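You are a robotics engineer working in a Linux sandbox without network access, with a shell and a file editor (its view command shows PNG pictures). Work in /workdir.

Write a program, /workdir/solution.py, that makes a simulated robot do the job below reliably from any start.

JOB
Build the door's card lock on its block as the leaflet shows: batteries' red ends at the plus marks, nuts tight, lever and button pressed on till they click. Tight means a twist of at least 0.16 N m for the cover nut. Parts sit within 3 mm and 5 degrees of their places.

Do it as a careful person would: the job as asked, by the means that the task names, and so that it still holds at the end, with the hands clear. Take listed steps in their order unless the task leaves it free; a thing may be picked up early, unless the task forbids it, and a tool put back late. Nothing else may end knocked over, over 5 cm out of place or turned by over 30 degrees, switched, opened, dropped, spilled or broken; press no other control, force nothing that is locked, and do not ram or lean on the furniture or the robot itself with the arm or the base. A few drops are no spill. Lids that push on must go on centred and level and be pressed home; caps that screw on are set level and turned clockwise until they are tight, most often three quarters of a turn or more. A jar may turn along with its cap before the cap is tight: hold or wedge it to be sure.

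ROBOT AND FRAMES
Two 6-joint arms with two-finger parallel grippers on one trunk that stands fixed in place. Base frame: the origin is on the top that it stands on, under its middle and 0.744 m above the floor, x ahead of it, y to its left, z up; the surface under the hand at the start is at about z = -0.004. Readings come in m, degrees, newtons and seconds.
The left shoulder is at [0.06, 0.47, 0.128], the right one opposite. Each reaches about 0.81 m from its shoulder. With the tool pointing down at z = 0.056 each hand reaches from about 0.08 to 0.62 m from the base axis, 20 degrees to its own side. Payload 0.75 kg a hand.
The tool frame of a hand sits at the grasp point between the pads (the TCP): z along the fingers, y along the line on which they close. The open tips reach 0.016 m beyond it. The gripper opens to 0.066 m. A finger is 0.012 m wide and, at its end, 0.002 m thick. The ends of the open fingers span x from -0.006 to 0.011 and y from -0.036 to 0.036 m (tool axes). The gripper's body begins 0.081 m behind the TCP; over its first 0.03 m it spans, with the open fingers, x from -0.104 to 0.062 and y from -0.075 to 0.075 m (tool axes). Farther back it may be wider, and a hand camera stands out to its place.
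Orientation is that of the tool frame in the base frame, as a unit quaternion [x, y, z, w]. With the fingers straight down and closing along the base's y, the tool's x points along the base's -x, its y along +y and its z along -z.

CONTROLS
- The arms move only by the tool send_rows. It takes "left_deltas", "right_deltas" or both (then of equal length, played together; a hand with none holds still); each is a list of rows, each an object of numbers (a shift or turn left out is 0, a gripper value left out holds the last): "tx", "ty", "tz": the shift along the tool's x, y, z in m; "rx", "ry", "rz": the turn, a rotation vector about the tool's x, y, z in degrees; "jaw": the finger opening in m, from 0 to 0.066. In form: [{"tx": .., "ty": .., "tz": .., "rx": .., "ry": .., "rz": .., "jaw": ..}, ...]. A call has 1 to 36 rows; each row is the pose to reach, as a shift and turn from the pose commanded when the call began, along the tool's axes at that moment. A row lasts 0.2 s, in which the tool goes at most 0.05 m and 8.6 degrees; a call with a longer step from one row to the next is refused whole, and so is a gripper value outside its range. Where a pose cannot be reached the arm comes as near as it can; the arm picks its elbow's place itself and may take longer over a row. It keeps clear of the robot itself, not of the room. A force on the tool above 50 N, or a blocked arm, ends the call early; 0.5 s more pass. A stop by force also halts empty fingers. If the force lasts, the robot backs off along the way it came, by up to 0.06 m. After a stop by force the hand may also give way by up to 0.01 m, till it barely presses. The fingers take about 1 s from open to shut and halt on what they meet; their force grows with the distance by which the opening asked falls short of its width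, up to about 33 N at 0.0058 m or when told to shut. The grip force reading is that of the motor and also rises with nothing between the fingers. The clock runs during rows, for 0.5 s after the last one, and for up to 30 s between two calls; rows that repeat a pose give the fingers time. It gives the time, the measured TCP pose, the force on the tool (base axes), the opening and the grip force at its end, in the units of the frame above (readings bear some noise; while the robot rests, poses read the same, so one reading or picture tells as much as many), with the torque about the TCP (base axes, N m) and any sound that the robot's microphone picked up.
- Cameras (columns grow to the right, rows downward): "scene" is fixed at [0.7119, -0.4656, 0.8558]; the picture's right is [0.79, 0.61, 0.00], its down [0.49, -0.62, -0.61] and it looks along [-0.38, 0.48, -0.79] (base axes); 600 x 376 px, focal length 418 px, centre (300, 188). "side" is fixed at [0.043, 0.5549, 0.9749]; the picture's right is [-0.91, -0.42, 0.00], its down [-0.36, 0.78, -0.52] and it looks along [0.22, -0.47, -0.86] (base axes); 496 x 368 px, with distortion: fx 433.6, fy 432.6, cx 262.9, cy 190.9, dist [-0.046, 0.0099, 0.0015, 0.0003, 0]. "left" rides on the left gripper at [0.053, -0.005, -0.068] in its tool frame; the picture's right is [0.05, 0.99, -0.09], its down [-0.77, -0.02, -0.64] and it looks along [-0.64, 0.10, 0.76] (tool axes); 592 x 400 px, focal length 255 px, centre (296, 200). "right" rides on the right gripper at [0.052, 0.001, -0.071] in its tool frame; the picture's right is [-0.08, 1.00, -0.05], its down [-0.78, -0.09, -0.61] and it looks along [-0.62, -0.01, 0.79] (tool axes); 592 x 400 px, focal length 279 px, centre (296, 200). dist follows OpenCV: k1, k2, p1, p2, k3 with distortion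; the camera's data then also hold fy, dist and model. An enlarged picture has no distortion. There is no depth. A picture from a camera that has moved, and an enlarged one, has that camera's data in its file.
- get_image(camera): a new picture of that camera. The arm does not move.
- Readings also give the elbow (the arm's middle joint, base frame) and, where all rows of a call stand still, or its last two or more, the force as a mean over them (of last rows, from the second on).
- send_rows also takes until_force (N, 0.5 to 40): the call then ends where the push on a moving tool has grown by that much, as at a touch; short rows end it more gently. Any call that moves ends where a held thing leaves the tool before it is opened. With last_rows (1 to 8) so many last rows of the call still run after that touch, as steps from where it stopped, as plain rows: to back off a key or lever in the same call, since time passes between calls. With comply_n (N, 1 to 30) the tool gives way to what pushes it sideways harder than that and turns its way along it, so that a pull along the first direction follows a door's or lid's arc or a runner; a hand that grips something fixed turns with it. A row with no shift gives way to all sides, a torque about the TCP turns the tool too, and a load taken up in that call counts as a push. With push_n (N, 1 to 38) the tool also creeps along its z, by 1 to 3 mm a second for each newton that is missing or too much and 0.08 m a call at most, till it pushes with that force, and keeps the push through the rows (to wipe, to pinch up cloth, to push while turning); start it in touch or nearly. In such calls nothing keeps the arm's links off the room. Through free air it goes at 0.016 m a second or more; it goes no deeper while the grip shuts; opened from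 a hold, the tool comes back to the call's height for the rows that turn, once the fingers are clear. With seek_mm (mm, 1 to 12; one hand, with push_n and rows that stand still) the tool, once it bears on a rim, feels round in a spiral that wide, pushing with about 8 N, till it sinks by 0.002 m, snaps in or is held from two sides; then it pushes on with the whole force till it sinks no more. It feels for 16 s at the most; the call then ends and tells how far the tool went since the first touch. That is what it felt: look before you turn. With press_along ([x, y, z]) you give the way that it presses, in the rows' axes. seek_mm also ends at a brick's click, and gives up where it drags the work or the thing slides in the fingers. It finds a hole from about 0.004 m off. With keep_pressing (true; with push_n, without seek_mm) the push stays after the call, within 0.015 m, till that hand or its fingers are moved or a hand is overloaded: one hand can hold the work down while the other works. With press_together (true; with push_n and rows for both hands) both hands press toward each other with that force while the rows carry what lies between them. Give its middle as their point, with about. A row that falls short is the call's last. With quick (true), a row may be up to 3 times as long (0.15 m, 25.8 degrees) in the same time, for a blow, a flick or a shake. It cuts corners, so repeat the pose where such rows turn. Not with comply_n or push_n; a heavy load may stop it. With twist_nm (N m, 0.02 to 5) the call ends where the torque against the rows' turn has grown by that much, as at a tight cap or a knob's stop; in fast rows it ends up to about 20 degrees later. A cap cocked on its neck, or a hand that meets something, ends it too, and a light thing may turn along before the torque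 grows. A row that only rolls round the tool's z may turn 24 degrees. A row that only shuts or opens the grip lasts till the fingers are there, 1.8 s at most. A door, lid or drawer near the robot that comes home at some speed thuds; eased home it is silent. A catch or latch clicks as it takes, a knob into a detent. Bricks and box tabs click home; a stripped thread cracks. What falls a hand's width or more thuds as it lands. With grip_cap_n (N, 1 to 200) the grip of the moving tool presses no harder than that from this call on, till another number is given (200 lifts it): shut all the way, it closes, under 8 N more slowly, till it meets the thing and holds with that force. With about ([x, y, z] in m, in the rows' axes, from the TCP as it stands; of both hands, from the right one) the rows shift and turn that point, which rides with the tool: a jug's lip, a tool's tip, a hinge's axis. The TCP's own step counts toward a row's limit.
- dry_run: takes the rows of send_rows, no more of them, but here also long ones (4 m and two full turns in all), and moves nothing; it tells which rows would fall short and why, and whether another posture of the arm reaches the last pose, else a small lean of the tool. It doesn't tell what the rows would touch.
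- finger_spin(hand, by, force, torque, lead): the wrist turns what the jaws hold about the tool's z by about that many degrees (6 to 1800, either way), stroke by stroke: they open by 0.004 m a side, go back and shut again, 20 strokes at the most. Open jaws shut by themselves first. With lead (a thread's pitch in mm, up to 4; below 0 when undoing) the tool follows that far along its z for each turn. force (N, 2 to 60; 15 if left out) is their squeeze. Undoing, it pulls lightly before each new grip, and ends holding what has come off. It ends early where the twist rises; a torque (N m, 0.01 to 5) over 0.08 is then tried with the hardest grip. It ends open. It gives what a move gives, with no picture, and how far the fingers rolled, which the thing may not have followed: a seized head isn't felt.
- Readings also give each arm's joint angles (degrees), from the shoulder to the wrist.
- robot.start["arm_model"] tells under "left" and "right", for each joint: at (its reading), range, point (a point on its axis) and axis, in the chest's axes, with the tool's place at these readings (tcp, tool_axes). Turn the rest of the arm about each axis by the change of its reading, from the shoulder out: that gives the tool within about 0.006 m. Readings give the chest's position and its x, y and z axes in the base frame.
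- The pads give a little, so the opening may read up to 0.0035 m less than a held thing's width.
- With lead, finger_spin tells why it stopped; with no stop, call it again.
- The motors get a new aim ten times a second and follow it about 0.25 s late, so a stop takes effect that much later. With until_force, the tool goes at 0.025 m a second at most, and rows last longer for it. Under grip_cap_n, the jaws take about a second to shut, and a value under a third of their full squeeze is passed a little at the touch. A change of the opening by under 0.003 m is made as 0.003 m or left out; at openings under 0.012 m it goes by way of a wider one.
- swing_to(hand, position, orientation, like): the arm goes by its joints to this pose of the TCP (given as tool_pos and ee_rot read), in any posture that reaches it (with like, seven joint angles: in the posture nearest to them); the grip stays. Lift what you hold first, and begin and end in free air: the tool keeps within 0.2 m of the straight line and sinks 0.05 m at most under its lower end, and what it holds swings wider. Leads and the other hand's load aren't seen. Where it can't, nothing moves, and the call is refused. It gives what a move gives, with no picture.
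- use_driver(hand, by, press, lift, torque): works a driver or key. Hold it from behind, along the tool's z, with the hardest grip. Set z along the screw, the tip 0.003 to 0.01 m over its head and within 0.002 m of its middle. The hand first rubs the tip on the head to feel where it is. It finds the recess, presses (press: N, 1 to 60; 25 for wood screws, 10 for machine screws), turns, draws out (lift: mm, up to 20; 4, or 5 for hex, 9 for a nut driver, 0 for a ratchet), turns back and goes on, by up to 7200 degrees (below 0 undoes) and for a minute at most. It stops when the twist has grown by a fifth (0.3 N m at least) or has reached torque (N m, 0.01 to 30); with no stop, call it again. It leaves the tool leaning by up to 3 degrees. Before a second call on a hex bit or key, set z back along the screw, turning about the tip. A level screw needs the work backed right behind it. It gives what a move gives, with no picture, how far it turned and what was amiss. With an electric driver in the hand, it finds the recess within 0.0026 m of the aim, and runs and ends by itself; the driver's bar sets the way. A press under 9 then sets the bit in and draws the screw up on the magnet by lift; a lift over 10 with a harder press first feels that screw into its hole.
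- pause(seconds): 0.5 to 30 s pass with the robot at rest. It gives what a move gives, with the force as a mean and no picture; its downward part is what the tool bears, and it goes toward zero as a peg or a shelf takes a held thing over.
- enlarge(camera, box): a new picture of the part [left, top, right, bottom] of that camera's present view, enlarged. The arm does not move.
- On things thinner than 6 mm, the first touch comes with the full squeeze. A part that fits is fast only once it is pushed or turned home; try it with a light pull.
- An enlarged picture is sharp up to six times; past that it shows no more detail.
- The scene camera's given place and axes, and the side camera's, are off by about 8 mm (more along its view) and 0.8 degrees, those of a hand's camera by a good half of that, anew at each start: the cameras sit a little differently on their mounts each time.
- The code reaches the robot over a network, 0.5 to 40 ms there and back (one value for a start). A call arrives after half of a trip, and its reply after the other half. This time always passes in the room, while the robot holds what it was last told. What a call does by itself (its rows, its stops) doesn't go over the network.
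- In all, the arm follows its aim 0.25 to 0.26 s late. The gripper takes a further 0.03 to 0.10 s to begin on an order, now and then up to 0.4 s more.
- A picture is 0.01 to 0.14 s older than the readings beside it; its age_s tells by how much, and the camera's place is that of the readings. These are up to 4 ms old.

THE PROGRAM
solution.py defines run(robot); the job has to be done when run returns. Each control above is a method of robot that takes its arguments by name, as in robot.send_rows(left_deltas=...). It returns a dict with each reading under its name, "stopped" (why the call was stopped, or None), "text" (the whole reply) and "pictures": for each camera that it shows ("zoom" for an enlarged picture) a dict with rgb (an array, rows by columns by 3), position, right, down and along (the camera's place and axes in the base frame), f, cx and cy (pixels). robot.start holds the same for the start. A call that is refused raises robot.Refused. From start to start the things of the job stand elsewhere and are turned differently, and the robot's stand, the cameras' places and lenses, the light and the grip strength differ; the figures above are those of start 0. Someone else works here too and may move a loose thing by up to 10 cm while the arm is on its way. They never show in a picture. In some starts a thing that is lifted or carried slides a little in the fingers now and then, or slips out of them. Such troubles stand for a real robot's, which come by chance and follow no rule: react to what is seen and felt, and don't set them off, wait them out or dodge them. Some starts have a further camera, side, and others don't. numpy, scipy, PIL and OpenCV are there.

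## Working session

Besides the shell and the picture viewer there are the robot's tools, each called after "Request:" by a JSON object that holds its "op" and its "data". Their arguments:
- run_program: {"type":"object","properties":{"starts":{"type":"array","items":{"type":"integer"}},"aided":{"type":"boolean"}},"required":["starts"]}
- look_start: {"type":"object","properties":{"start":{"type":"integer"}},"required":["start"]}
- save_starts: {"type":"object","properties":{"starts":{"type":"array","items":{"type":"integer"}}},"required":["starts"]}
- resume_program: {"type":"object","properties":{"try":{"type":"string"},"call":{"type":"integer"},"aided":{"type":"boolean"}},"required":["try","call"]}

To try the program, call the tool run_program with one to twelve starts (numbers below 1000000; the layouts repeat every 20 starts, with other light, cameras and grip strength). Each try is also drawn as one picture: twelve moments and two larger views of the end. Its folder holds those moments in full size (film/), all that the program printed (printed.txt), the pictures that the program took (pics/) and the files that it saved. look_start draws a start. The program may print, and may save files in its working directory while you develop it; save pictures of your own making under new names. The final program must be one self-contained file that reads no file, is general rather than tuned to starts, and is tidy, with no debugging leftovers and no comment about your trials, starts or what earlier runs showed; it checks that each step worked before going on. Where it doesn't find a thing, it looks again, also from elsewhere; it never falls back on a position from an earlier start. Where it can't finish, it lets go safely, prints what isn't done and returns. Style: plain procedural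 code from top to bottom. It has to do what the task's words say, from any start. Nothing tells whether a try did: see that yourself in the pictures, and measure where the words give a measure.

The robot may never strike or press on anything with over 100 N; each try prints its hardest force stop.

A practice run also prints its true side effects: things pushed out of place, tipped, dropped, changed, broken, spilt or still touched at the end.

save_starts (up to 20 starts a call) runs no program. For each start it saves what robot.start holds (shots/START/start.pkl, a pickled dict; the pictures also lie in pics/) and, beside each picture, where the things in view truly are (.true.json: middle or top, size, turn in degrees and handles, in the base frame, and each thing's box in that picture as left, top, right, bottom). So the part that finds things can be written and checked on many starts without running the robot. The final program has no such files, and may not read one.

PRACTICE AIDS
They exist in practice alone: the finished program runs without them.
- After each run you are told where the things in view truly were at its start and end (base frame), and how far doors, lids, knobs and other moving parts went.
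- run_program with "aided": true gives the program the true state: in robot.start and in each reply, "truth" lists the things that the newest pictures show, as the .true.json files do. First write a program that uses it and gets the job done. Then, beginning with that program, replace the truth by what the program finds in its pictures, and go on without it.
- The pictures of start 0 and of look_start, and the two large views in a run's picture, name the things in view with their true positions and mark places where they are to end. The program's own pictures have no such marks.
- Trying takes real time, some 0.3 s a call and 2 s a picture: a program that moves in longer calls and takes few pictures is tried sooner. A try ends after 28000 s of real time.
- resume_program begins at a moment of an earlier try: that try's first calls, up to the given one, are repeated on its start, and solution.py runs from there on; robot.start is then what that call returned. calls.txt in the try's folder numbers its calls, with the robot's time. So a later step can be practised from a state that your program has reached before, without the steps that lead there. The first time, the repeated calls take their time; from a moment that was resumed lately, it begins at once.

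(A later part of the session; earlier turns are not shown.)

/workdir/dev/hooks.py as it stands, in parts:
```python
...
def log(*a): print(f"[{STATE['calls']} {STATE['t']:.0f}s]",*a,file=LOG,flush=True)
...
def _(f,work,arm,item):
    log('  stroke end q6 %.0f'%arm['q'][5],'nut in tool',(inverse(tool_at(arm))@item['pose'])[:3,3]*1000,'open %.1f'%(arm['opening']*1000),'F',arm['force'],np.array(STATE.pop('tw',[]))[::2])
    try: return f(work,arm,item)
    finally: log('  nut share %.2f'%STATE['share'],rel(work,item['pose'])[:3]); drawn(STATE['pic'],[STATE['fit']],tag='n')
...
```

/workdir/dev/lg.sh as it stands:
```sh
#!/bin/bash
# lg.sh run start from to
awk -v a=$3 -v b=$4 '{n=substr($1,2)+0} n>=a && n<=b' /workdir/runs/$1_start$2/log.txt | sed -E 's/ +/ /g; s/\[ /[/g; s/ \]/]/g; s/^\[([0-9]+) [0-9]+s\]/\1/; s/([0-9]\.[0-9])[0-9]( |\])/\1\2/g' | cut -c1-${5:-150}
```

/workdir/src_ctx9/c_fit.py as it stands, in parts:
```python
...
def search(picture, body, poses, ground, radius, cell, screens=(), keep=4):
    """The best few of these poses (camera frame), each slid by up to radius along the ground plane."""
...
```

Request:
{"op": "run_program", "data": {"starts": [98,100,101,105,106,107,109,116,88,90,91,97]}}

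```text
start 98: the program ran to its end; ended at 1387 s after 946 calls; force stops 0; side effects: none; picture: runs/041_start98/film.png
truly, at the start (base frame, m): square spindle middle [0.433, 0.197, 0.039], turned 78.0 degrees; spring cassette middle [0.358, 0.326, 0.011], turned 27.0 degrees; clutch wheel middle [0.315, 0.178, 0.011], turned -52.0 degrees; bolt bush middle [0.35, -0.311, 0.011], turned -110.0 degrees; lock motor middle [0.288, 0.215, 0.015], turned -65.0 degrees; reader circuit middle [0.453, 0.34, 0.013], turned -154.0 degrees; battery holder middle [0.385, -0.395, 0.012], turned 3.0 degrees; lock battery middle [0.546, -0.3, 0.009], turned 12.0 degrees; lock battery middle [0.24, -0.355, 0.011], turned 176.0 degrees; lock battery middle [0.505, -0.168, 0.011], turned 77.0 degrees; lock cover middle [0.3, -0.074, 0.026], turned -85.0 degrees; cover nut middle [0.258, 0.329, 0.013], turned -20.0 degrees; cover nut middle [0.289, -0.39, 0.013], turned 162.0 degrees; bolt button middle [0.417, -0.459, 0.005], turned 127.0 degrees; lock lever middle [0.177, 0.145, 0.017], turned 174.0 degrees; blue dispenser bottle middle [0.399, 0.466, -0.14], turned -84.0 degrees
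truly, at the end (base frame, m): square spindle middle [0.402, 0.008, 0.065], turned -86.0 degrees; spring cassette middle [0.402, 0.008, 0.057], turned -86.0 degrees; clutch wheel middle [0.402, 0.007, 0.069], turned -177.0 degrees; bolt bush middle [0.397, 0.055, 0.057], turned -152.0 degrees; lock motor middle [0.407, -0.035, 0.061], turned 96.0 degrees; reader circuit middle [0.41, -0.071, 0.059], turned -84.0 degrees; battery holder middle [0.417, -0.133, 0.058], turned -84.0 degrees; lock battery middle [0.418, -0.134, 0.06], turned 96.0 degrees; lock battery middle [0.435, -0.131, 0.061], turned -84.0 degrees; lock battery middle [0.4, -0.136, 0.06], turned -85.0 degrees; lock cover middle [0.407, -0.048, 0.069], turned -84.0 degrees; cover nut middle [0.393, 0.088, 0.088], turned -110.0 degrees; cover nut middle [0.422, -0.182, 0.088], turned 167.0 degrees; bolt button middle [0.397, 0.054, 0.091], turned 120.0 degrees; lock lever middle [0.362, 0.005, 0.098], turned -86.0 degrees; blue dispenser bottle middle [0.399, 0.466, -0.14], turned -84.0 degrees
The lock is built.

start 100: the program ran to its end; ended at 1445 s after 857 calls; force stops 0; side effects: none; picture: runs/041_start100/film.png
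truly, at the start (base frame, m): square spindle middle [0.427, 0.303, 0.041], turned -14.0 degrees; spring cassette middle [0.4, 0.454, 0.008], turned -47.0 degrees; clutch wheel middle [0.473, 0.341, 0.013], turned -128.0 degrees; bolt bush middle [0.455, 0.377, 0.013], turned 87.0 degrees; lock motor middle [0.33, 0.246, 0.017], turned -178.0 degrees; reader circuit middle [0.218, 0.402, 0.015], turned -77.0 degrees; battery holder middle [0.241, -0.255, 0.014], turned -178.0 degrees; lock battery middle [0.501, -0.234, 0.013], turned 60.0 degrees; lock battery middle [0.326, -0.142, 0.013], turned 176.0 degrees; lock battery middle [0.205, -0.038, 0.013], turned -137.0 degrees; lock cover middle [0.277, 0.041, 0.028], turned 98.0 degrees; cover nut middle [0.321, -0.198, 0.015], turned -21.0 degrees; cover nut middle [0.331, -0.375, 0.006], turned 45.0 degrees; bolt button middle [0.386, -0.377, 0.007], turned 86.0 degrees; lock lever middle [0.17, 0.268, 0.016], turned -58.0 degrees; lock block middle [0.412, 0.048, 0.049], turned -87.0 degrees
truly, at the end (base frame, m): square spindle middle [0.406, 0.104, 0.067], turned -177.0 degrees; spring cassette middle [0.406, 0.104, 0.059], turned -87.0 degrees; clutch wheel middle [0.406, 0.104, 0.071], turned -89.0 degrees; bolt bush middle [0.402, 0.15, 0.059], turned 46.0 degrees; lock motor middle [0.408, 0.061, 0.063], turned -86.0 degrees; reader circuit middle [0.411, 0.025, 0.061], turned -86.0 degrees; battery holder middle [0.415, -0.037, 0.06], turned -87.0 degrees; lock battery middle [0.433, -0.036, 0.063], turned -86.0 degrees; lock battery middle [0.415, -0.037, 0.063], turned 94.0 degrees; lock battery middle [0.397, -0.038, 0.062], turned -87.0 degrees; lock cover middle [0.41, 0.048, 0.072], turned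 -86.0 degrees; cover nut middle [0.418, -0.087, 0.09], turned 158.0 degrees; cover nut middle [0.401, 0.184, 0.09], turned -67.0 degrees; bolt button middle [0.403, 0.15, 0.093], turned 0.0 degrees; lock lever middle [0.366, 0.102, 0.1], turned -87.0 degrees; lock block middle [0.409, 0.049, 0.049], turned -86.0 degrees
Once more: the motor has moved.
Once more: the motor is not where it was.
The lock is built.

start 101: the program ran to its end; ended at 1327 s after 776 calls; force stops 0; side effects: none; picture: runs/041_start101/film.png
truly, at the start (base frame, m): square spindle middle [0.451, 0.321, 0.042], turned 107.0 degrees; spring cassette middle [0.513, 0.464, 0.012], turned 121.0 degrees; clutch wheel middle [0.294, 0.283, 0.014], turned -170.0 degrees; bolt bush middle [0.441, 0.482, 0.003], turned -70.0 degrees; lock motor middle [0.182, 0.155, 0.018], turned -21.0 degrees; reader circuit middle [0.312, 0.426, 0.016], turned 65.0 degrees; battery holder middle [0.465, -0.264, 0.015], turned 29.0 degrees; lock battery middle [0.424, -0.212, 0.015], turned -168.0 degrees; lock battery middle [0.369, -0.171, 0.015], turned 96.0 degrees; lock battery middle [0.19, -0.141, 0.015], turned 34.0 degrees; lock cover middle [0.26, 0.078, 0.029], turned 92.0 degrees; cover nut middle [0.284, -0.213, 0.016], turned 179.0 degrees; cover nut middle [0.314, -0.337, 0.005], turned -169.0 degrees; bolt button middle [0.379, -0.275, 0.019], turned -173.0 degrees; lock lever middle [0.226, 0.348, 0.026], turned 179.0 degrees; lock block middle [0.398, 0.081, 0.05], turned -91.0 degrees
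truly, at the end (base frame, m): square spindle middle [0.399, 0.137, 0.068], turned -1.0 degrees; spring cassette middle [0.399, 0.136, 0.06], turned -2.0 degrees; clutch wheel middle [0.399, 0.137, 0.072], turned 0.0 degrees; bolt bush middle [0.399, 0.184, 0.06], turned -99.0 degrees; lock motor middle [0.398, 0.094, 0.064], turned 90.0 degrees; reader circuit middle [0.398, 0.057, 0.062], turned -91.0 degrees; battery holder middle [0.398, -0.006, 0.061], turned -91.0 degrees; lock battery middle [0.416, -0.006, 0.064], turned -91.0 degrees; lock battery middle [0.398, -0.005, 0.064], turned 89.0 degrees; lock battery middle [0.38, -0.006, 0.064], turned -91.0 degrees; lock cover middle [0.398, 0.082, 0.073], turned -91.0 degrees; cover nut middle [0.4, 0.218, 0.091], turned 107.0 degrees; cover nut middle [0.397, -0.054, 0.091], turned 26.0 degrees; bolt button middle [0.4, 0.184, 0.095], turned 92.0 degrees; lock lever middle [0.36, 0.137, 0.101], turned -91.0 degrees; lock block middle [0.398, 0.082, 0.05], turned -91.0 degrees
The lock is built.

start 105: the program ran to its end; ended at 1384 s after 860 calls; force stops 0; side effects: none; picture: runs/041_start105/film.png
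truly, at the start (base frame, m): square spindle middle [0.447, 0.348, 0.038], turned 7.0 degrees; spring cassette middle [0.399, 0.474, 0.01], turned -90.0 degrees; clutch wheel middle [0.35, 0.352, 0.01], turned -31.0 degrees; bolt bush middle [0.294, -0.179, 0.01], turned -94.0 degrees; lock motor middle [0.442, 0.39, 0.014], turned -136.0 degrees; reader circuit middle [0.204, 0.482, 0.012], turned 58.0 degrees; battery holder middle [0.243, -0.258, 0.011], turned -41.0 degrees; lock battery middle [0.216, -0.096, 0.01], turned 104.0 degrees; lock battery middle [0.225, -0.182, 0.01], turned 94.0 degrees; lock battery middle [0.475, -0.147, 0.01], turned 132.0 degrees; lock cover middle [0.232, 0.127, 0.025], turned 89.0 degrees; cover nut middle [0.475, 0.441, 0.012], turned 114.0 degrees; cover nut middle [0.267, -0.103, 0.012], turned 96.0 degrees; bolt button middle [0.314, -0.25, 0.015], turned -128.0 degrees; lock lever middle [0.186, 0.359, 0.013], turned -55.0 degrees; lock block middle [0.393, 0.109, 0.046], turned -91.0 degrees
truly, at the end (base frame, m): square spindle middle [0.394, 0.164, 0.064], turned -92.0 degrees; spring cassette middle [0.394, 0.164, 0.056], turned 89.0 degrees; clutch wheel middle [0.394, 0.165, 0.068], turned -94.0 degrees; lock motor middle [0.393, 0.122, 0.06], turned 89.0 degrees; reader circuit middle [0.393, 0.086, 0.058], turned -91.0 degrees; battery holder middle [0.392, 0.023, 0.057], turned -91.0 degrees; lock battery middle [0.374, 0.024, 0.06], turned -91.0 degrees; lock battery middle [0.41, 0.023, 0.06], turned -91.0 degrees; lock battery middle [0.392, 0.024, 0.06], turned 89.0 degrees; lock cover middle [0.393, 0.109, 0.069], turned -91.0 degrees; cover nut middle [0.395, 0.245, 0.087], turned 16.0 degrees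; cover nut middle [0.391, -0.027, 0.087], turned 159.0 degrees; bolt button middle [0.394, 0.211, 0.09], turned 141.0 degrees; lock lever middle [0.354, 0.165, 0.097], turned -91.0 degrees; lock block middle [0.393, 0.109, 0.046], turned -91.0 degrees; door lock work board middle [0.334, 0.11, 0.009], turned -91.0 degrees
Once more: the bush is not where it was.
The lock is built.

start 106: the program ran to its end; ended at 1348 s after 785 calls; force stops 0; side effects: none; picture: runs/041_start106/film.png
truly, at the start (base frame, m): square spindle middle [0.424, 0.245, 0.042], turned -22.0 degrees; spring cassette middle [0.488, 0.381, 0.014], turned -26.0 degrees; clutch wheel middle [0.15, 0.048, 0.014], turned -68.0 degrees; bolt bush middle [0.411, 0.391, 0.015], turned -125.0 degrees; lock motor middle [0.267, 0.221, 0.019], turned 160.0 degrees; reader circuit middle [0.323, 0.359, 0.017], turned -38.0 degrees; battery holder middle [0.352, -0.417, 0.011], turned -30.0 degrees; lock battery middle [0.129, -0.179, 0.015], turned 122.0 degrees; lock battery middle [0.506, -0.319, 0.004], turned 41.0 degrees; lock battery middle [0.281, -0.265, 0.015], turned 146.0 degrees; lock cover middle [0.213, 0.019, 0.029], turned 86.0 degrees; cover nut middle [0.188, -0.226, 0.017], turned -101.0 degrees; cover nut middle [0.135, -0.304, 0.017], turned -46.0 degrees; bolt button middle [0.235, -0.394, 0.01], turned -23.0 degrees; lock lever middle [0.185, 0.314, 0.021], turned 60.0 degrees; lock block middle [0.358, 0.009, 0.051], turned -94.0 degrees
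truly, at the end (base frame, m): square spindle middle [0.363, 0.065, 0.068], turned -4.0 degrees; spring cassette middle [0.363, 0.065, 0.06], turned -3.0 degrees; clutch wheel middle [0.363, 0.065, 0.072], turned 174.0 degrees; bolt bush middle [0.366, 0.112, 0.061], turned -175.0 degrees; reader circuit middle [0.356, -0.014, 0.063], turned -94.0 degrees; battery holder middle [0.353, -0.077, 0.062], turned -94.0 degrees; lock battery middle [0.335, -0.075, 0.064], turned -94.0 degrees; lock battery middle [0.371, -0.078, 0.064], turned -94.0 degrees; lock battery middle [0.353, -0.078, 0.064], turned 86.0 degrees; lock cover middle [0.359, 0.01, 0.073], turned -94.0 degrees; cover nut middle [0.368, 0.145, 0.092], turned -178.0 degrees; cover nut middle [0.349, -0.126, 0.092], turned -28.0 degrees; bolt button middle [0.366, 0.111, 0.095], turned 111.0 degrees; lock lever middle [0.323, 0.067, 0.102], turned -93.0 degrees
The lock is built.

start 107: the program ran to its end; ended at 866 s after 483 calls; force stops 5, the hardest at 72 N; side effects: none; picture: runs/041_start107/film.png
truly, at the start (base frame, m): square spindle middle [0.408, 0.261, 0.041], turned -76.0 degrees; spring cassette middle [0.396, 0.409, 0.013], turned -23.0 degrees; clutch wheel middle [0.348, 0.243, 0.013], turned 64.0 degrees; bolt bush middle [0.475, 0.368, 0.013], turned 82.0 degrees; lock motor middle [0.291, 0.207, 0.017], turned 172.0 degrees; reader circuit middle [0.237, 0.415, 0.014], turned 10.0 degrees; battery holder middle [0.333, -0.389, 0.011], turned 66.0 degrees; lock battery middle [0.166, -0.17, 0.014], turned -45.0 degrees; lock battery middle [0.22, -0.177, 0.014], turned -65.0 degrees; lock battery middle [0.08, -0.058, 0.003], turned -89.0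 degrees; lock cover middle [0.25, 0.02, 0.028], turned 93.0 degrees; cover nut middle [0.291, -0.155, 0.015], turned -120.0 degrees; cover nut middle [0.187, -0.339, 0.015], turned 10.0 degrees; bolt button middle [0.359, -0.31, 0.018], turned -30.0 degrees; lock lever middle [0.17, 0.271, 0.023], turned 169.0 degrees; lock block middle [0.382, 0.02, 0.049], turned -90.0 degrees
truly, at the end (base frame, m): square spindle middle [0.33, 0.153, 0.067], turned 142.0 degrees; spring cassette middle [0.33, 0.153, 0.059], turned 142.0 degrees; clutch wheel middle [0.33, 0.153, 0.071], turned 140.0 degrees; bolt bush middle [0.358, 0.191, 0.059], turned -46.0 degrees; lock motor middle [0.304, 0.118, 0.063], turned -127.0 degrees; reader circuit middle [0.282, 0.09, 0.061], turned -127.0 degrees; battery holder middle [0.244, 0.039, 0.06], turned -127.0 degrees; lock battery middle [0.245, 0.04, 0.063], turned 53.0 degrees; lock battery middle [0.259, 0.029, 0.063], turned -127.0 degrees; lock battery middle [0.231, 0.05, 0.063], turned -127.0 degrees; lock cover middle [0.296, 0.11, 0.072], turned -127.0 degrees; cover nut middle [0.274, -0.032, 0.017], turned -122.0 degrees; cover nut middle [0.214, 0.0, 0.095], turned -55.0 degrees; bolt button middle [0.359, -0.31, 0.018], turned -30.0 degrees; lock lever middle [0.17, 0.271, 0.022], turned 168.0 degrees; lock block middle [0.296, 0.109, 0.049], turned -127.0 degrees
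Once more: the nut has not caught its thread.
Once more: the nut is not where it was.
Once more: the lock can't be made out.
Once more: the nut is not where it was.
Stopped because the nut is not where it was.  Not fitted: nut, nut, lever, button.

start 109: the program ran to its end; ended at 1635 s after 1071 calls; force stops 0; side effects: none; picture: runs/041_start109/film.png
truly, at the start (base frame, m): square spindle middle [0.467, 0.308, 0.041], turned 20.0 degrees; spring cassette middle [0.418, 0.448, 0.013], turned -69.0 degrees; clutch wheel middle [0.42, 0.322, 0.013], turned 23.0 degrees; bolt bush middle [0.302, -0.198, 0.014], turned 135.0 degrees; lock motor middle [0.322, 0.277, 0.018], turned -156.0 degrees; reader circuit middle [0.301, 0.367, 0.016], turned 110.0 degrees; battery holder middle [0.414, -0.24, 0.015], turned 3.0 degrees; lock battery middle [0.51, -0.086, 0.014], turned 96.0 degrees; lock battery middle [0.609, -0.201, 0.003], turned -85.0 degrees; lock battery middle [0.36, -0.137, 0.014], turned 151.0 degrees; lock cover middle [0.254, -0.062, 0.028], turned 84.0 degrees; cover nut middle [0.324, 0.451, 0.016], turned 77.0 degrees; cover nut middle [0.322, -0.234, 0.016], turned -130.0 degrees; bolt button middle [0.365, -0.313, 0.019], turned 125.0 degrees; lock lever middle [0.244, 0.179, 0.02], turned 94.0 degrees; lock block middle [0.424, 0.067, 0.05], turned -88.0 degrees
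truly, at the end (base frame, m): square spindle middle [0.42, 0.122, 0.067], turned -89.0 degrees; spring cassette middle [0.42, 0.122, 0.059], turned 1.0 degrees; clutch wheel middle [0.42, 0.122, 0.071], turned 1.0 degrees; bolt bush middle [0.42, 0.169, 0.06], turned 137.0 degrees; lock motor middle [0.421, 0.079, 0.064], turned -89.0 degrees; reader circuit middle [0.423, 0.043, 0.062], turned -89.0 degrees; battery holder middle [0.424, -0.02, 0.061], turned -89.0 degrees; lock battery middle [0.406, -0.019, 0.063], turned -89.0 degrees; lock battery middle [0.441, -0.019, 0.063], turned -88.0 degrees; lock battery middle [0.423, -0.019, 0.064], turned 91.0 degrees; lock cover middle [0.423, 0.066, 0.072], turned -89.0 degrees; cover nut middle [0.419, 0.203, 0.091], turned -9.0 degrees; cover nut middle [0.424, -0.069, 0.091], turned 65.0 degrees; bolt button middle [0.42, 0.169, 0.094], turned 36.0 degrees; lock lever middle [0.381, 0.121, 0.101], turned -89.0 degrees; door lock work board middle [0.364, 0.065, 0.013], turned -88.0 degrees
Once more: the nut is not where it was.
Once more: the nut won't get tight.
The lock is built.

start 116: the program ran to its end; ended at 1188 s after 739 calls; force stops 0; side effects: none; picture: runs/041_start116/film.png
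truly, at the start (base frame, m): square spindle middle [0.449, 0.232, 0.042], turned 71.0 degrees; spring cassette middle [0.504, 0.346, 0.014], turned 79.0 degrees; clutch wheel middle [0.364, 0.203, 0.014], turned -143.0 degrees; bolt bush middle [0.23, -0.354, 0.015], turned 113.0 degrees; lock motor middle [0.321, 0.267, 0.019], turned 152.0 degrees; reader circuit middle [0.167, 0.094, 0.015], turned 17.0 degrees; battery holder middle [0.37, -0.424, 0.011], turned -160.0 degrees; lock battery middle [0.56, -0.241, 0.004], turned -40.0 degrees; lock battery middle [0.48, -0.237, 0.015], turned -97.0 degrees; lock battery middle [0.233, -0.27, 0.015], turned -159.0 degrees; lock cover middle [0.251, 0.014, 0.029], turned 90.0 degrees; cover nut middle [0.287, -0.17, 0.017], turned -44.0 degrees; cover nut middle [0.295, 0.341, 0.017], turned -87.0 degrees; bolt button middle [0.324, -0.355, 0.02], turned -178.0 degrees; lock lever middle [0.246, 0.296, 0.026], turned -172.0 degrees; lock block middle [0.396, -0.007, 0.05], turned -91.0 degrees
truly, at the end (base frame, m): square spindle middle [0.396, 0.048, 0.068], turned 87.0 degrees; spring cassette middle [0.396, 0.048, 0.06], turned 177.0 degrees; clutch wheel middle [0.397, 0.048, 0.072], turned 87.0 degrees; bolt bush middle [0.397, 0.095, 0.061], turned 67.0 degrees; lock motor middle [0.395, 0.005, 0.065], turned -91.0 degrees; reader circuit middle [0.396, -0.031, 0.063], turned -91.0 degrees; battery holder middle [0.394, -0.095, 0.062], turned -91.0 degrees; lock battery middle [0.56, -0.241, 0.004], turned -40.0 degrees; lock battery middle [0.394, -0.096, 0.064], turned 89.0 degrees; lock battery middle [0.411, -0.096, 0.064], turned -92.0 degrees; lock cover middle [0.251, 0.014, 0.029], turned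 90.0 degrees; cover nut middle [0.287, -0.17, 0.017], turned -44.0 degrees; cover nut middle [0.295, 0.341, 0.017], turned -87.0 degrees; bolt button middle [0.324, -0.355, 0.02], turned -178.0 degrees; lock lever middle [0.246, 0.296, 0.026], turned -172.0 degrees
Once more: no hand can take the battery as it lies.
Once more: no hand can take the battery as it lies.
Once more: no hand can take the battery as it lies.
Once more: no hand can take the battery as it lies.
Stopped because no hand can take the battery as it lies.  Not fitted: battery, cover, nut, nut, lever, button.

start 88: the program ran to its end; ended at 1313 s after 729 calls; force stops 0; side effects: none; picture: runs/041_start88/film.png
truly, at the start (base frame, m): square spindle middle [0.452, 0.278, 0.038], turned -93.0 degrees; spring cassette middle [0.496, 0.417, 0.01], turned -135.0 degrees; clutch wheel middle [0.276, 0.306, 0.01], turned 127.0 degrees; bolt bush middle [0.182, 0.243, 0.01], turned -139.0 degrees; lock motor middle [0.177, 0.183, 0.014], turned -111.0 degrees; reader circuit middle [0.408, 0.379, 0.012], turned -123.0 degrees; battery holder middle [0.393, -0.294, 0.011], turned -117.0 degrees; lock battery middle [0.474, -0.269, 0.011], turned -104.0 degrees; lock battery middle [0.206, -0.153, 0.011], turned 49.0 degrees; lock battery middle [0.413, -0.195, 0.011], turned -67.0 degrees; lock cover middle [0.26, 0.036, 0.025], turned 86.0 degrees; cover nut middle [0.296, -0.219, 0.012], turned -41.0 degrees; cover nut middle [0.299, -0.279, 0.012], turned 153.0 degrees; bolt button middle [0.309, -0.371, 0.004], turned 34.0 degrees; lock lever middle [0.229, 0.313, 0.022], turned 177.0 degrees; lock block middle [0.391, 0.041, 0.046], turned -93.0 degrees
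truly, at the end (base frame, m): square spindle middle [0.394, 0.096, 0.064], turned 176.0 degrees; spring cassette middle [0.393, 0.096, 0.056], turned -94.0 degrees; clutch wheel middle [0.393, 0.096, 0.068], turned -96.0 degrees; bolt bush middle [0.396, 0.143, 0.056], turned 129.0 degrees; lock motor middle [0.392, 0.053, 0.06], turned -93.0 degrees; reader circuit middle [0.39, 0.017, 0.058], turned -93.0 degrees; battery holder middle [0.387, -0.047, 0.057], turned -93.0 degrees; lock battery middle [0.405, -0.048, 0.06], turned -93.0 degrees; lock battery middle [0.37, -0.046, 0.06], turned -93.0 degrees; lock battery middle [0.387, -0.047, 0.06], turned 87.0 degrees; lock cover middle [0.391, 0.04, 0.069], turned -93.0 degrees; cover nut middle [0.397, 0.177, 0.087], turned -112.0 degrees; cover nut middle [0.385, -0.095, 0.087], turned 175.0 degrees; bolt button middle [0.396, 0.143, 0.091], turned -58.0 degrees; lock lever middle [0.354, 0.099, 0.097], turned -94.0 degrees; door lock work board middle [0.331, 0.044, 0.009], turned -93.0 degrees
The lock is built.

start 90: the program ran to its end; ended at 1406 s after 797 calls; force stops 1, the hardest at 50 N; side effects: none; picture: runs/041_start90/film.png
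truly, at the start (base frame, m): square spindle middle [0.473, 0.269, 0.044], turned 165.0 degrees; spring cassette middle [0.485, 0.414, 0.016], turned -139.0 degrees; clutch wheel middle [0.369, 0.249, 0.016], turned -95.0 degrees; bolt bush middle [0.184, 0.269, 0.005], turned -51.0 degrees; lock motor middle [0.297, 0.278, 0.02], turned -139.0 degrees; reader circuit middle [0.383, 0.426, 0.015], turned -147.0 degrees; battery holder middle [0.48, -0.377, 0.014], turned 57.0 degrees; lock battery middle [0.288, -0.271, 0.017], turned -128.0 degrees; lock battery middle [0.506, -0.218, 0.017], turned 22.0 degrees; lock battery middle [0.419, -0.24, 0.017], turned -39.0 degrees; lock cover middle [0.304, 0.045, 0.031], turned -77.0 degrees; cover nut middle [0.355, -0.176, 0.018], turned -74.0 degrees; cover nut middle [0.31, -0.328, 0.018], turned -51.0 degrees; bolt button middle [0.36, -0.312, 0.021], turned -105.0 degrees; lock lever middle [0.243, 0.301, 0.028], turned -178.0 degrees; lock block middle [0.433, 0.027, 0.052], turned -88.0 degrees
truly, at the end (base frame, m): square spindle middle [0.431, 0.082, 0.07], turned -178.0 degrees; spring cassette middle [0.431, 0.082, 0.062], turned -88.0 degrees; clutch wheel middle [0.431, 0.082, 0.074], turned 0.0 degrees; bolt bush middle [0.429, 0.129, 0.062], turned -139.0 degrees; lock motor middle [0.433, 0.039, 0.066], turned -87.0 degrees; reader circuit middle [0.434, 0.003, 0.064], turned -88.0 degrees; battery holder middle [0.436, -0.059, 0.063], turned -88.0 degrees; lock battery middle [0.454, -0.058, 0.066], turned -87.0 degrees; lock battery middle [0.419, -0.059, 0.066], turned -88.0 degrees; lock battery middle [0.436, -0.06, 0.066], turned 92.0 degrees; lock cover middle [0.433, 0.026, 0.075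], turned -88.0 degrees; cover nut middle [0.428, 0.163, 0.093], turned -149.0 degrees; cover nut middle [0.439, -0.109, 0.093], turned 19.0 degrees; bolt button middle [0.429, 0.129, 0.097], turned 168.0 degrees; lock lever middle [0.391, 0.08, 0.103], turned -87.0 degrees
Once more: the circuit is not where it was.
The lock is built.

start 91: the program ran to its end; ended at 1334 s after 726 calls; force stops 0; side effects: none; picture: runs/041_start91/film.png
truly, at the start (base frame, m): square spindle middle [0.488, 0.298, 0.039], turned 14.0 degrees; spring cassette middle [0.539, 0.332, 0.011], turned 100.0 degrees; clutch wheel middle [0.421, 0.44, 0.011], turned 124.0 degrees; bolt bush middle [0.542, 0.406, 0.012], turned 62.0 degrees; lock motor middle [0.301, 0.315, 0.016], turned 85.0 degrees; reader circuit middle [0.481, 0.431, 0.014], turned -128.0 degrees; battery holder middle [0.4, -0.358, 0.007], turned 14.0 degrees; lock battery middle [0.504, -0.225, 0.012], turned 55.0 degrees; lock battery middle [0.403, -0.182, 0.012], turned -94.0 degrees; lock battery middle [0.34, -0.139, 0.012], turned 13.0 degrees; lock cover middle [0.261, 0.106, 0.026], turned -96.0 degrees; cover nut middle [0.256, -0.143, 0.014], turned 22.0 degrees; cover nut middle [0.313, -0.294, 0.014], turned -2.0 degrees; bolt button middle [0.36, -0.235, 0.017], turned -46.0 degrees; lock lever middle [0.224, 0.315, 0.009], turned 124.0 degrees; lock block middle [0.421, 0.063, 0.048], turned -94.0 degrees
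truly, at the end (base frame, m): square spindle middle [0.425, 0.118, 0.065], turned -95.0 degrees; spring cassette middle [0.425, 0.118, 0.057], turned 176.0 degrees; clutch wheel middle [0.425, 0.117, 0.069], turned -97.0 degrees; bolt bush middle [0.428, 0.164, 0.058], turned 14.0 degrees; lock motor middle [0.422, 0.074, 0.062], turned -94.0 degrees; reader circuit middle [0.419, 0.039, 0.06], turned -94.0 degrees; battery holder middle [0.415, -0.024, 0.059], turned -94.0 degrees; lock battery middle [0.433, -0.025, 0.062], turned -95.0 degrees; lock battery middle [0.415, -0.023, 0.061], turned 86.0 degrees; lock battery middle [0.398, -0.021, 0.061], turned -94.0 degrees; lock cover middle [0.42, 0.063, 0.07], turned -94.0 degrees; cover nut middle [0.431, 0.198, 0.089], turned -40.0 degrees; cover nut middle [0.41, -0.073, 0.089], turned 171.0 degrees; bolt button middle [0.428, 0.164, 0.092], turned 54.0 degrees; lock lever middle [0.385, 0.12, 0.098], turned -94.0 degrees; door lock work board middle [0.361, 0.067, 0.011], turned -94.0 degrees
Once more: the cover slipped out of the fingers.
The lock is built.

start 97: the program ran to its end; ended at 1407 s after 841 calls; force stops 0; side effects: none; picture: runs/041_start97/film.png
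truly, at the start (base frame, m): square spindle middle [0.465, 0.216, 0.039], turned 158.0 degrees; spring cassette middle [0.353, 0.343, 0.011], turned -9.0 degrees; clutch wheel middle [0.407, 0.249, 0.011], turned 113.0 degrees; bolt bush middle [0.543, 0.342, 0.001], turned -105.0 degrees; lock motor middle [0.186, -0.06, 0.016], turned -177.0 degrees; reader circuit middle [0.444, 0.343, 0.014], turned 80.0 degrees; battery holder middle [0.419, -0.373, 0.013], turned 24.0 degrees; lock battery middle [0.465, -0.135, 0.012], turned 81.0 degrees; lock battery middle [0.512, -0.294, 0.001], turned -91.0 degrees; lock battery middle [0.396, -0.277, 0.012], turned 88.0 degrees; lock cover middle [0.256, -0.02, 0.026], turned 94.0 degrees; cover nut middle [0.216, -0.232, 0.014], turned -108.0 degrees; cover nut middle [0.223, -0.387, 0.014], turned 4.0 degrees; bolt button middle [0.336, -0.385, 0.017], turned -131.0 degrees; lock lever middle [0.205, 0.234, 0.015], turned -70.0 degrees; lock block middle [0.396, -0.02, 0.048], turned -94.0 degrees
truly, at the end (base frame, m): square spindle middle [0.4, 0.035, 0.065], turned 176.0 degrees; spring cassette middle [0.4, 0.035, 0.057], turned -4.0 degrees; clutch wheel middle [0.4, 0.035, 0.069], turned 177.0 degrees; bolt bush middle [0.404, 0.081, 0.058], turned -36.0 degrees; lock motor middle [0.396, -0.008, 0.062], turned -95.0 degrees; reader circuit middle [0.393, -0.043, 0.06], turned -95.0 degrees; battery holder middle [0.388, -0.106, 0.059], turned -95.0 degrees; lock battery middle [0.371, -0.104, 0.061], turned -95.0 degrees; lock battery middle [0.406, -0.108, 0.061], turned -95.0 degrees; lock battery middle [0.388, -0.105, 0.061], turned 85.0 degrees; lock cover middle [0.395, -0.02, 0.07], turned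 -95.0 degrees; cover nut middle [0.407, 0.116, 0.089], turned 173.0 degrees; cover nut middle [0.384, -0.155, 0.089], turned 12.0 degrees; bolt button middle [0.404, 0.082, 0.092], turned -16.0 degrees; lock lever middle [0.361, 0.038, 0.099], turned -94.0 degrees; lock block middle [0.395, -0.02, 0.048], turned -95.0 degrees
Once more: the holder is not in the fingers as it should be.
The lock is built.
```

```bash
cd /workdir; grep -H "TROUBLE" runs/041_*/log.txt | cut -c15-150; grep -n "STEP 11" runs/041_start107/log.txt | head -1; dev/lg.sh 041 107 405 452 150 | grep -v "glide\|travel"
```

```text
100/log.txt:[172 332s] TROUBLE the motor has moved ['do_step', 'bring', 'take_hold']
100/log.txt:[176 342s] TROUBLE the motor is not where it was ['do_step', 'bring', 'take_hold']
105/log.txt:[123 244s] TROUBLE the bush is not where it was ['do_step', 'bring', 'take_hold']
107/log.txt:[420 743s] TROUBLE the nut has not caught its thread ['do_step', 'tighten', 'try_thread']
107/log.txt:[435 770s] TROUBLE the nut is not where it was ['do_step', 'bring', 'take_hold']
107/log.txt:[458 805s] TROUBLE the lock can't be made out ['do_step', 'bring', 'insert', 'come_over']
107/log.txt:[472 841s] TROUBLE the nut is not where it was ['do_step', 'bring', 'take_hold']
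107/log.txt:[480 856s] TROUBLE the nut is not where it was ['do_step', 'bring', 'take_hold']
109/log.txt:[528 803s] TROUBLE the nut is not where it was ['do_step', 'bring', 'take_hold']
109/log.txt:[814 1168s] TROUBLE the nut won't get tight ['do_step', 'tighten']
116/log.txt:[680 726s] TROUBLE no hand can take the battery as it lies ['do_step', 'bring', 'take_hold']
116/log.txt:[694 842s] TROUBLE no hand can take the battery as it lies ['do_step', 'bring', 'take_hold']
116/log.txt:[708 956s] TROUBLE no hand can take the battery as it lies ['do_step', 'bring', 'take_hold']
116/log.txt:[722 1067s] TROUBLE no hand can take the battery as it lies ['do_step', 'bring', 'take_hold']
116/log.txt:[736 1180s] TROUBLE no hand can take the battery as it lies ['do_step', 'bring', 'take_hold']
90/log.txt:[193 367s] TROUBLE the circuit is not where it was ['do_step', 'bring', 'take_hold']
91/log.txt:[365 648s] TROUBLE the cover slipped out of the fingers ['do_step', 'bring', 'insert', 'come_over', 'travel', 'follow', 'driv
97/log.txt:[244 438s] TROUBLE the holder is not in the fingers as it should be ['do_step', 'bring', 'take_hold', 'check_grip']
387:[394 695s] STEP 11 nut cpu 76
406 jaw 0.0 -> 18.1 tips -43.1 F [-2.2 -2.2 0.]
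407 feel err [-0.6 -0.6 -0.1 -0.0 0.1 0.6] F [0.4 0.9 -6.5] z 36.7
409 held share 0.72/0.7 open 18.1 moved [0.2 0.0 -0.1 0.0 0.3 -0.4]
411 held share 0.68/0.6 open 18.1 moved [0.0 0.0 0.0 -0.1 0.0 -0.1]
411 lock share 0.66/0.6 trim [-0.1 0.5 0.8 -0.3 -0.1 0.0]
413 held share 0.68/0.6 open 18.1 moved [0.0 0.0 -0.0 -0.0 0.0 -0.0]
413 lock share 0.63/0.0 trim [0.2 0.2 0.3 -0.0 -0.0 0.0]
416 feel err [0.1 0.5 1.4 0.1 0.0 -0.2] F [3.4 2.7 8.1] z 105.2
417 jaw 0.0 -> 18.1 tips 37.1 F [1.8 2.8 8.]
420 PRESS -5 err [-0.2 0.9 3.9 -0. -0. -0.1] F [-6.1 -6.2 -15.9]
420 TROUBLE the nut has not caught its thread ['do_step', 'tighten', 'try_thread']
421 jaw 0.0 -> 18.1 tips 40.6 F [-5.1 -5.3 -16.5]
422 feel err [-7.9 8.0 -13. -0.8 1.1 1.0] F [1.4 5.5 -20.2] z 140.7
423 reply send_rows {} stopped in row 20 (right hand): the force on the tool passed its limit at 64 N (the readings are from after the stop); the comm
424 jaw 0.0 -> 17.4 tips 29.8 F [-0.6 -3.1 -2.1]
425 feel err [3.0 -1.9 -14.2 -1.6 0.7 -0.5] F [3.1 6. -21.8] z 128.5
427 reply send_rows {} stopped in row 8 (right hand): the force on the tool passed its limit at 70 N (the readings are from after the stop); the comma
428 jaw 0.0 -> 17.8 tips 29.7 F [-2.8 -7.4 -6.4]
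429 feel err [4.0 -1.1 -11.8 -1.3 0.4 -0.3] F [2.9 5.1 -21.5] z 130.8
431 reply send_rows {} stopped in row 8 (right hand): the force on the tool passed its limit at 72 N (the readings are from after the stop); the comma
431 STEP 11 nut cpu 79
432 plan nut right w 20.0 tilt 0 direct q [44. -18. 152. 2. 46. 21.] cpu 0.0
435 measure nut False share 0.6 moved [0. 0. 0. 0. 0. 0.] tilt 0.0 rest 0.0
435 TROUBLE the nut is not where it was ['do_step', 'bring', 'take_hold']
436 jaw 0.0 -> 0.0 tips 7.6 F [3.1 3.1 1.2]
437 jaw 0.0 -> 0.0 tips 7.6 F [2.7 3.4 0.6]
438 feel err [2.0 0.3 0.3 0.0 0.0 -0.1] F [0.4 -0.2 -5.8] z 120.9
438 STEP 11 nut cpu 80
441 FOUND 1 views cpu 0 nut 0.3 [296 -251 14] t1
441 plan nut right w 20.0 tilt 0 direct q [42. 6. 124. 2. 49. 42.] cpu 0.0
442 jaw 33.0 -> 32.9 tips 176.7 F [-3.5 -2.9 -4.7]
444 measure nut True share 0.6 moved [0.4 -0.0 -0.2 -0.2 0.5 -0.] tilt 0.0 rest -0.2
446 measure nut True share 0.5 moved [-0.2 -0.1 -0.0 0. 0. -0.] tilt 0.0 rest -0.3
449 jaw 0.0 -> 18.1 tips -43.0 F [3.7 3.9 0.8]
450 feel err [0.6 -0.4 0.4 -0.2 0.2 -0.1] F [-0.1 0.2 -6.6] z 37.4
452 held share 0.32/0.3 open 18.1 moved [0.5 0. -0.2 0.2 -0.1 -0.8]
```

```bash
cd /workdir && grep -H "PRESS -5" runs/038_*/log.txt runs/041_*/log.txt | sed -E 's/runs.0.._start//; s/.log.txt.*err//; s/ +/ /g; s/\[ /[/g' | awk '{printf "%s z%s F%s | ", $1,$4,$NF=="]"?$(NF-1):$NF} END {print ""}'; echo; dev/lg.sh 041 109 640 880 190 | grep "STEP\|nut share\|stroke end\|TROUBLE\|SEATED\|PRESS" | cut -c1-170 | sed 's/nut in tool//' | head -60
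```

```text
79 z0.67 F-13.6] | 79 z0.3 F-8.8] | 82 z0.7 F-16.2] | 82 z0.1 F-10.4] | 83 z0. F-14.2] | 83 z0.12 F-3.5] | 84 z0. F-15. | 84 z0.1 F-10.9] | 86 z-0.1 F-13.9] | 86 z0. F-14.9] | 100 z0.31 F-7. | 100 z0.38 F-10.2] | 101 z0.31 F-11.2] | 101 z0.2 F-13.3] | 105 z0.3 F-13.8] | 105 z0.08 F-13.3] | 106 z0. F-10.6] | 106 z-0.11 F-7.9] | 107 z3.9 F-15.9] | 109 z0.9 F-16.9] | 109 z-0. F-6.8] | 109 z0.32 F-16.1] | 88 z0.1 F-13. | 88 z0.18 F-13.6] | 90 z0. F-14.5] | 90 z-0.11 F-7.3] | 91 z0.1 F-10.6] | 91 z0.01 F-8.3] | 97 z0.2 F-6.7] | 97 z0. F-12.3] | 98 z0.08 F-10.8] | 98 z0.1 F-11.2] | 

664 stroke end q6 125  [3.1 0.2 22.3] open 18.5 F [10.7 11.8 0.] [0.0 0.0 0.0 0. 0.0 0.0 0.0 0.0 0.0 0.0 0.0 0.0 0.0 0.2 0.1 0.0 0.0]
669 nut share 0.7 [135.9 -2.1 29.2]
680 stroke end q6 -140  [4.0 -0. 21.9] open 18.3 F [-1.6 -1.5 0.] [0.1 0.0 0.0]
686 nut share 0.7 [135.8 -2.2 28.9]
697 stroke end q6 -139  [3.5 -0.1 21.4] open 18.3 F [-9.8 -10.7 0.5] [0.1 0.0 0.0]
702 nut share 0.7 [135.9 -3.9 28.8]
716 stroke end q6 -138  [4.7 -0.1 20.8] open 18.3 F [-10.2 -12.1 1.3] [0.1 0.1 0.0 0.0]
724 nut share 0.7 [135.7 -3.0 28.7]
734 stroke end q6 -137  [3.2 -0.3 18.1] open 17.6 F [-3. -3.7 0.9] [0.1 0.0 0.0]
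740 nut share 0.6 [135.8 -3.2 28.3]
751 stroke end q6 -136  [5.5 -0.3 18.4] open 17.6 F [-6.8 -8. -0.6] [0.2 0.1 -0. 0.0]
756 nut share 0.6 [135.9 -3.4 28.3]
767 stroke end q6 -138  [3.8 -0.4 18.] open 17.8 F [-9.4 -11.2 -0.4] [0.2 0.0 -0.0]
775 nut share 0.6 [135.6 -3.2 28.7]
786 stroke end q6 -137  [1.3 -0.6 18.6] open 17.6 F [5.3 5.3 -4.6] [0.2 0.0 -0.0]
792 nut share 0.7 [135.8 -3.6 28.9]
807 stroke end q6 -140  [1.2 -0.3 21.1] open 18.5 F [-9.6 -9.8 0.3] [0.1 0.1 0.0 0.0]
814 nut share 0.6 [136.0 -3.6 29.0]
814 TROUBLE the nut won't get tight ['do_step', 'tighten']
816 STEP 11 nut cpu 99
831 PRESS -5 err [-0. 0.1 -0. -0. 0. 0.] F [3.2 2.1 -6.8]
832 stroke end q6 161  [2.9 0.0 18.8] open 18.9 F [-5. -6.2 -4.7] [0.1]
839 nut share 0.6 [136.6 -3.4 28.0]
848 SEATED nut share 0.35/0.6 score 0.5 off [-0.2 -0.0 0.1 0.4 0.0 0.] False
848 STEP 12 nut cpu 102
871 PRESS -5 err [-0.0 0.1 0.3 0.0 -0.0 -0.0] F [-2.5 1.8 -16.1]
872 stroke end q6 -162  [3.6 0.0 18.1] open 17.6 F [6.6 -4.2 -1.4] [0.0 0.3 0.0 0.0]
877 nut share 0.7 [-135.9 -0.8 33.8]
880 stroke end q6 -160  [2.1 0.6 20.5] open 18.5 F [9.7 -7.3 0.8] [0. 0.0]
```

```bash
cd /workdir && cat > dev/tw.py <<'E'
import re,sys
for d in sys.argv[1:]:
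    out=[]
    for l in open(d+'/log.txt'):
        if 'STEP' in l:
            if out: print(d.split('start')[1],' '.join(out))
            out=[]
        m=re.search(r'twist (-?[\d.]+) q6 (-?[\d.]+).*open ([\d.]+)',l)
        if m: out.append('%.0f:%.2f'%(float(m[2]),float(m[1])))
        m=re.search(r'nut share [\d.]+ \[(.*)\]',l)
        if m: out.append('|%.1f|'%float(m[1].split()[2]))
E
python3 dev/tw.py runs/041_* | sed 's/:0\./:./g; s/| |/|/g' | cut -c1-520
```

```text
100 |33.3|32.7|31.9|31.3|30.4|29.6| 87:.28
100 |32.9|32.1|31.5|31.0|30.3| -48:.05 -160:.04 |29.2| -68:.07 |28.6| 76:.14 71:.19 68:.22
101 |32.1|31.9|30.8|30.1|29.4|28.9| 87:.14 92:.20 96:.20 98:.21 101:.25
101 |33.7|33.0|32.3|31.3|30.7| 78:.07 |30.1|29.3| 75:.21 72:.28
105 |33.5|32.9|32.3|31.2|30.9|30.2| 86:.12 93:.23 96:.23 99:.30
105 |33.5|32.8|31.9|31.3|30.4|30.0|28.9| 57:.09 50:.19 47:.30
106 |33.2|32.3|31.7|31.0|30.3|29.6|28.8| -129:.06 -93:.13 -87:.26
106 |33.7|33.1|32.3|31.5|30.8|30.0|29.3| 93:.15 87:.20 84:.25
109 |33.2|32.6|32.0|31.5|30.4|29.5| 102:.18 106:.20 109:.14 125:.07 |29.2| -162:.18 -158:.14 |28.9| -162:.15 -156:.12 |28.8| -160:.14 -154:.12 -138:.11 |28.8| -159:.13 -152:.10 |28.3| -159:.17 -154:.11 |28.4| -161:.16 -155:.12 |28.8| -160:.22 -157:.15 |29.0| -162:.20 -159:.14 -152:.12 |29.1|
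109 161:.12 |28.1| -130:.28
109 |33.8|33.1|32.5|31.7|30.9|30.1| -146:.06 |29.5| 138:.18 135:.23 132:.27
88 |33.4|32.8|32.4|31.6|30.6|29.8|29.2| -75:.12 -67:.15 -62:.18 -58:.24 -55:.25
88 |33.7|33.1|32.6|31.6|30.7|30.2|29.3| 93:.12 87:.16 84:.22
90 |32.3|31.6|30.9|30.2|29.6|28.9| 87:.11 95:.19 98:.18 101:.24
90 -161:.06 |33.4|32.8|32.0|31.5|30.8|29.9|29.2| 57:.19 54:.20 51:.21 48:.26
91 |33.2|32.4|31.9|31.2|30.3| 13:.06 |29.5| 94:.32
91 |33.5|32.8|32.1|31.5|30.7|30.1|29.1| 91:.10 83:.13 62:.25
97 |33.3|32.5|32.1|31.2|30.5|29.7|28.9| -93:.12 -86:.19 -82:.19 -79:.22 -76:.22 -74:.28
97 |33.2|32.9|32.2|31.5|30.4|29.9|29.1| 58:.28
98 |34.3|33.5|32.9|32.1|31.2|30.5|29.8| -91:.07 -62:.18 -58:.21 -55:.26
98 |32.2|31.5|30.7|30.0|29.1|28.6|27.8| 147:.12 140:.17 135:.19 132:.22 129:.19 126:.23 123:.25
```

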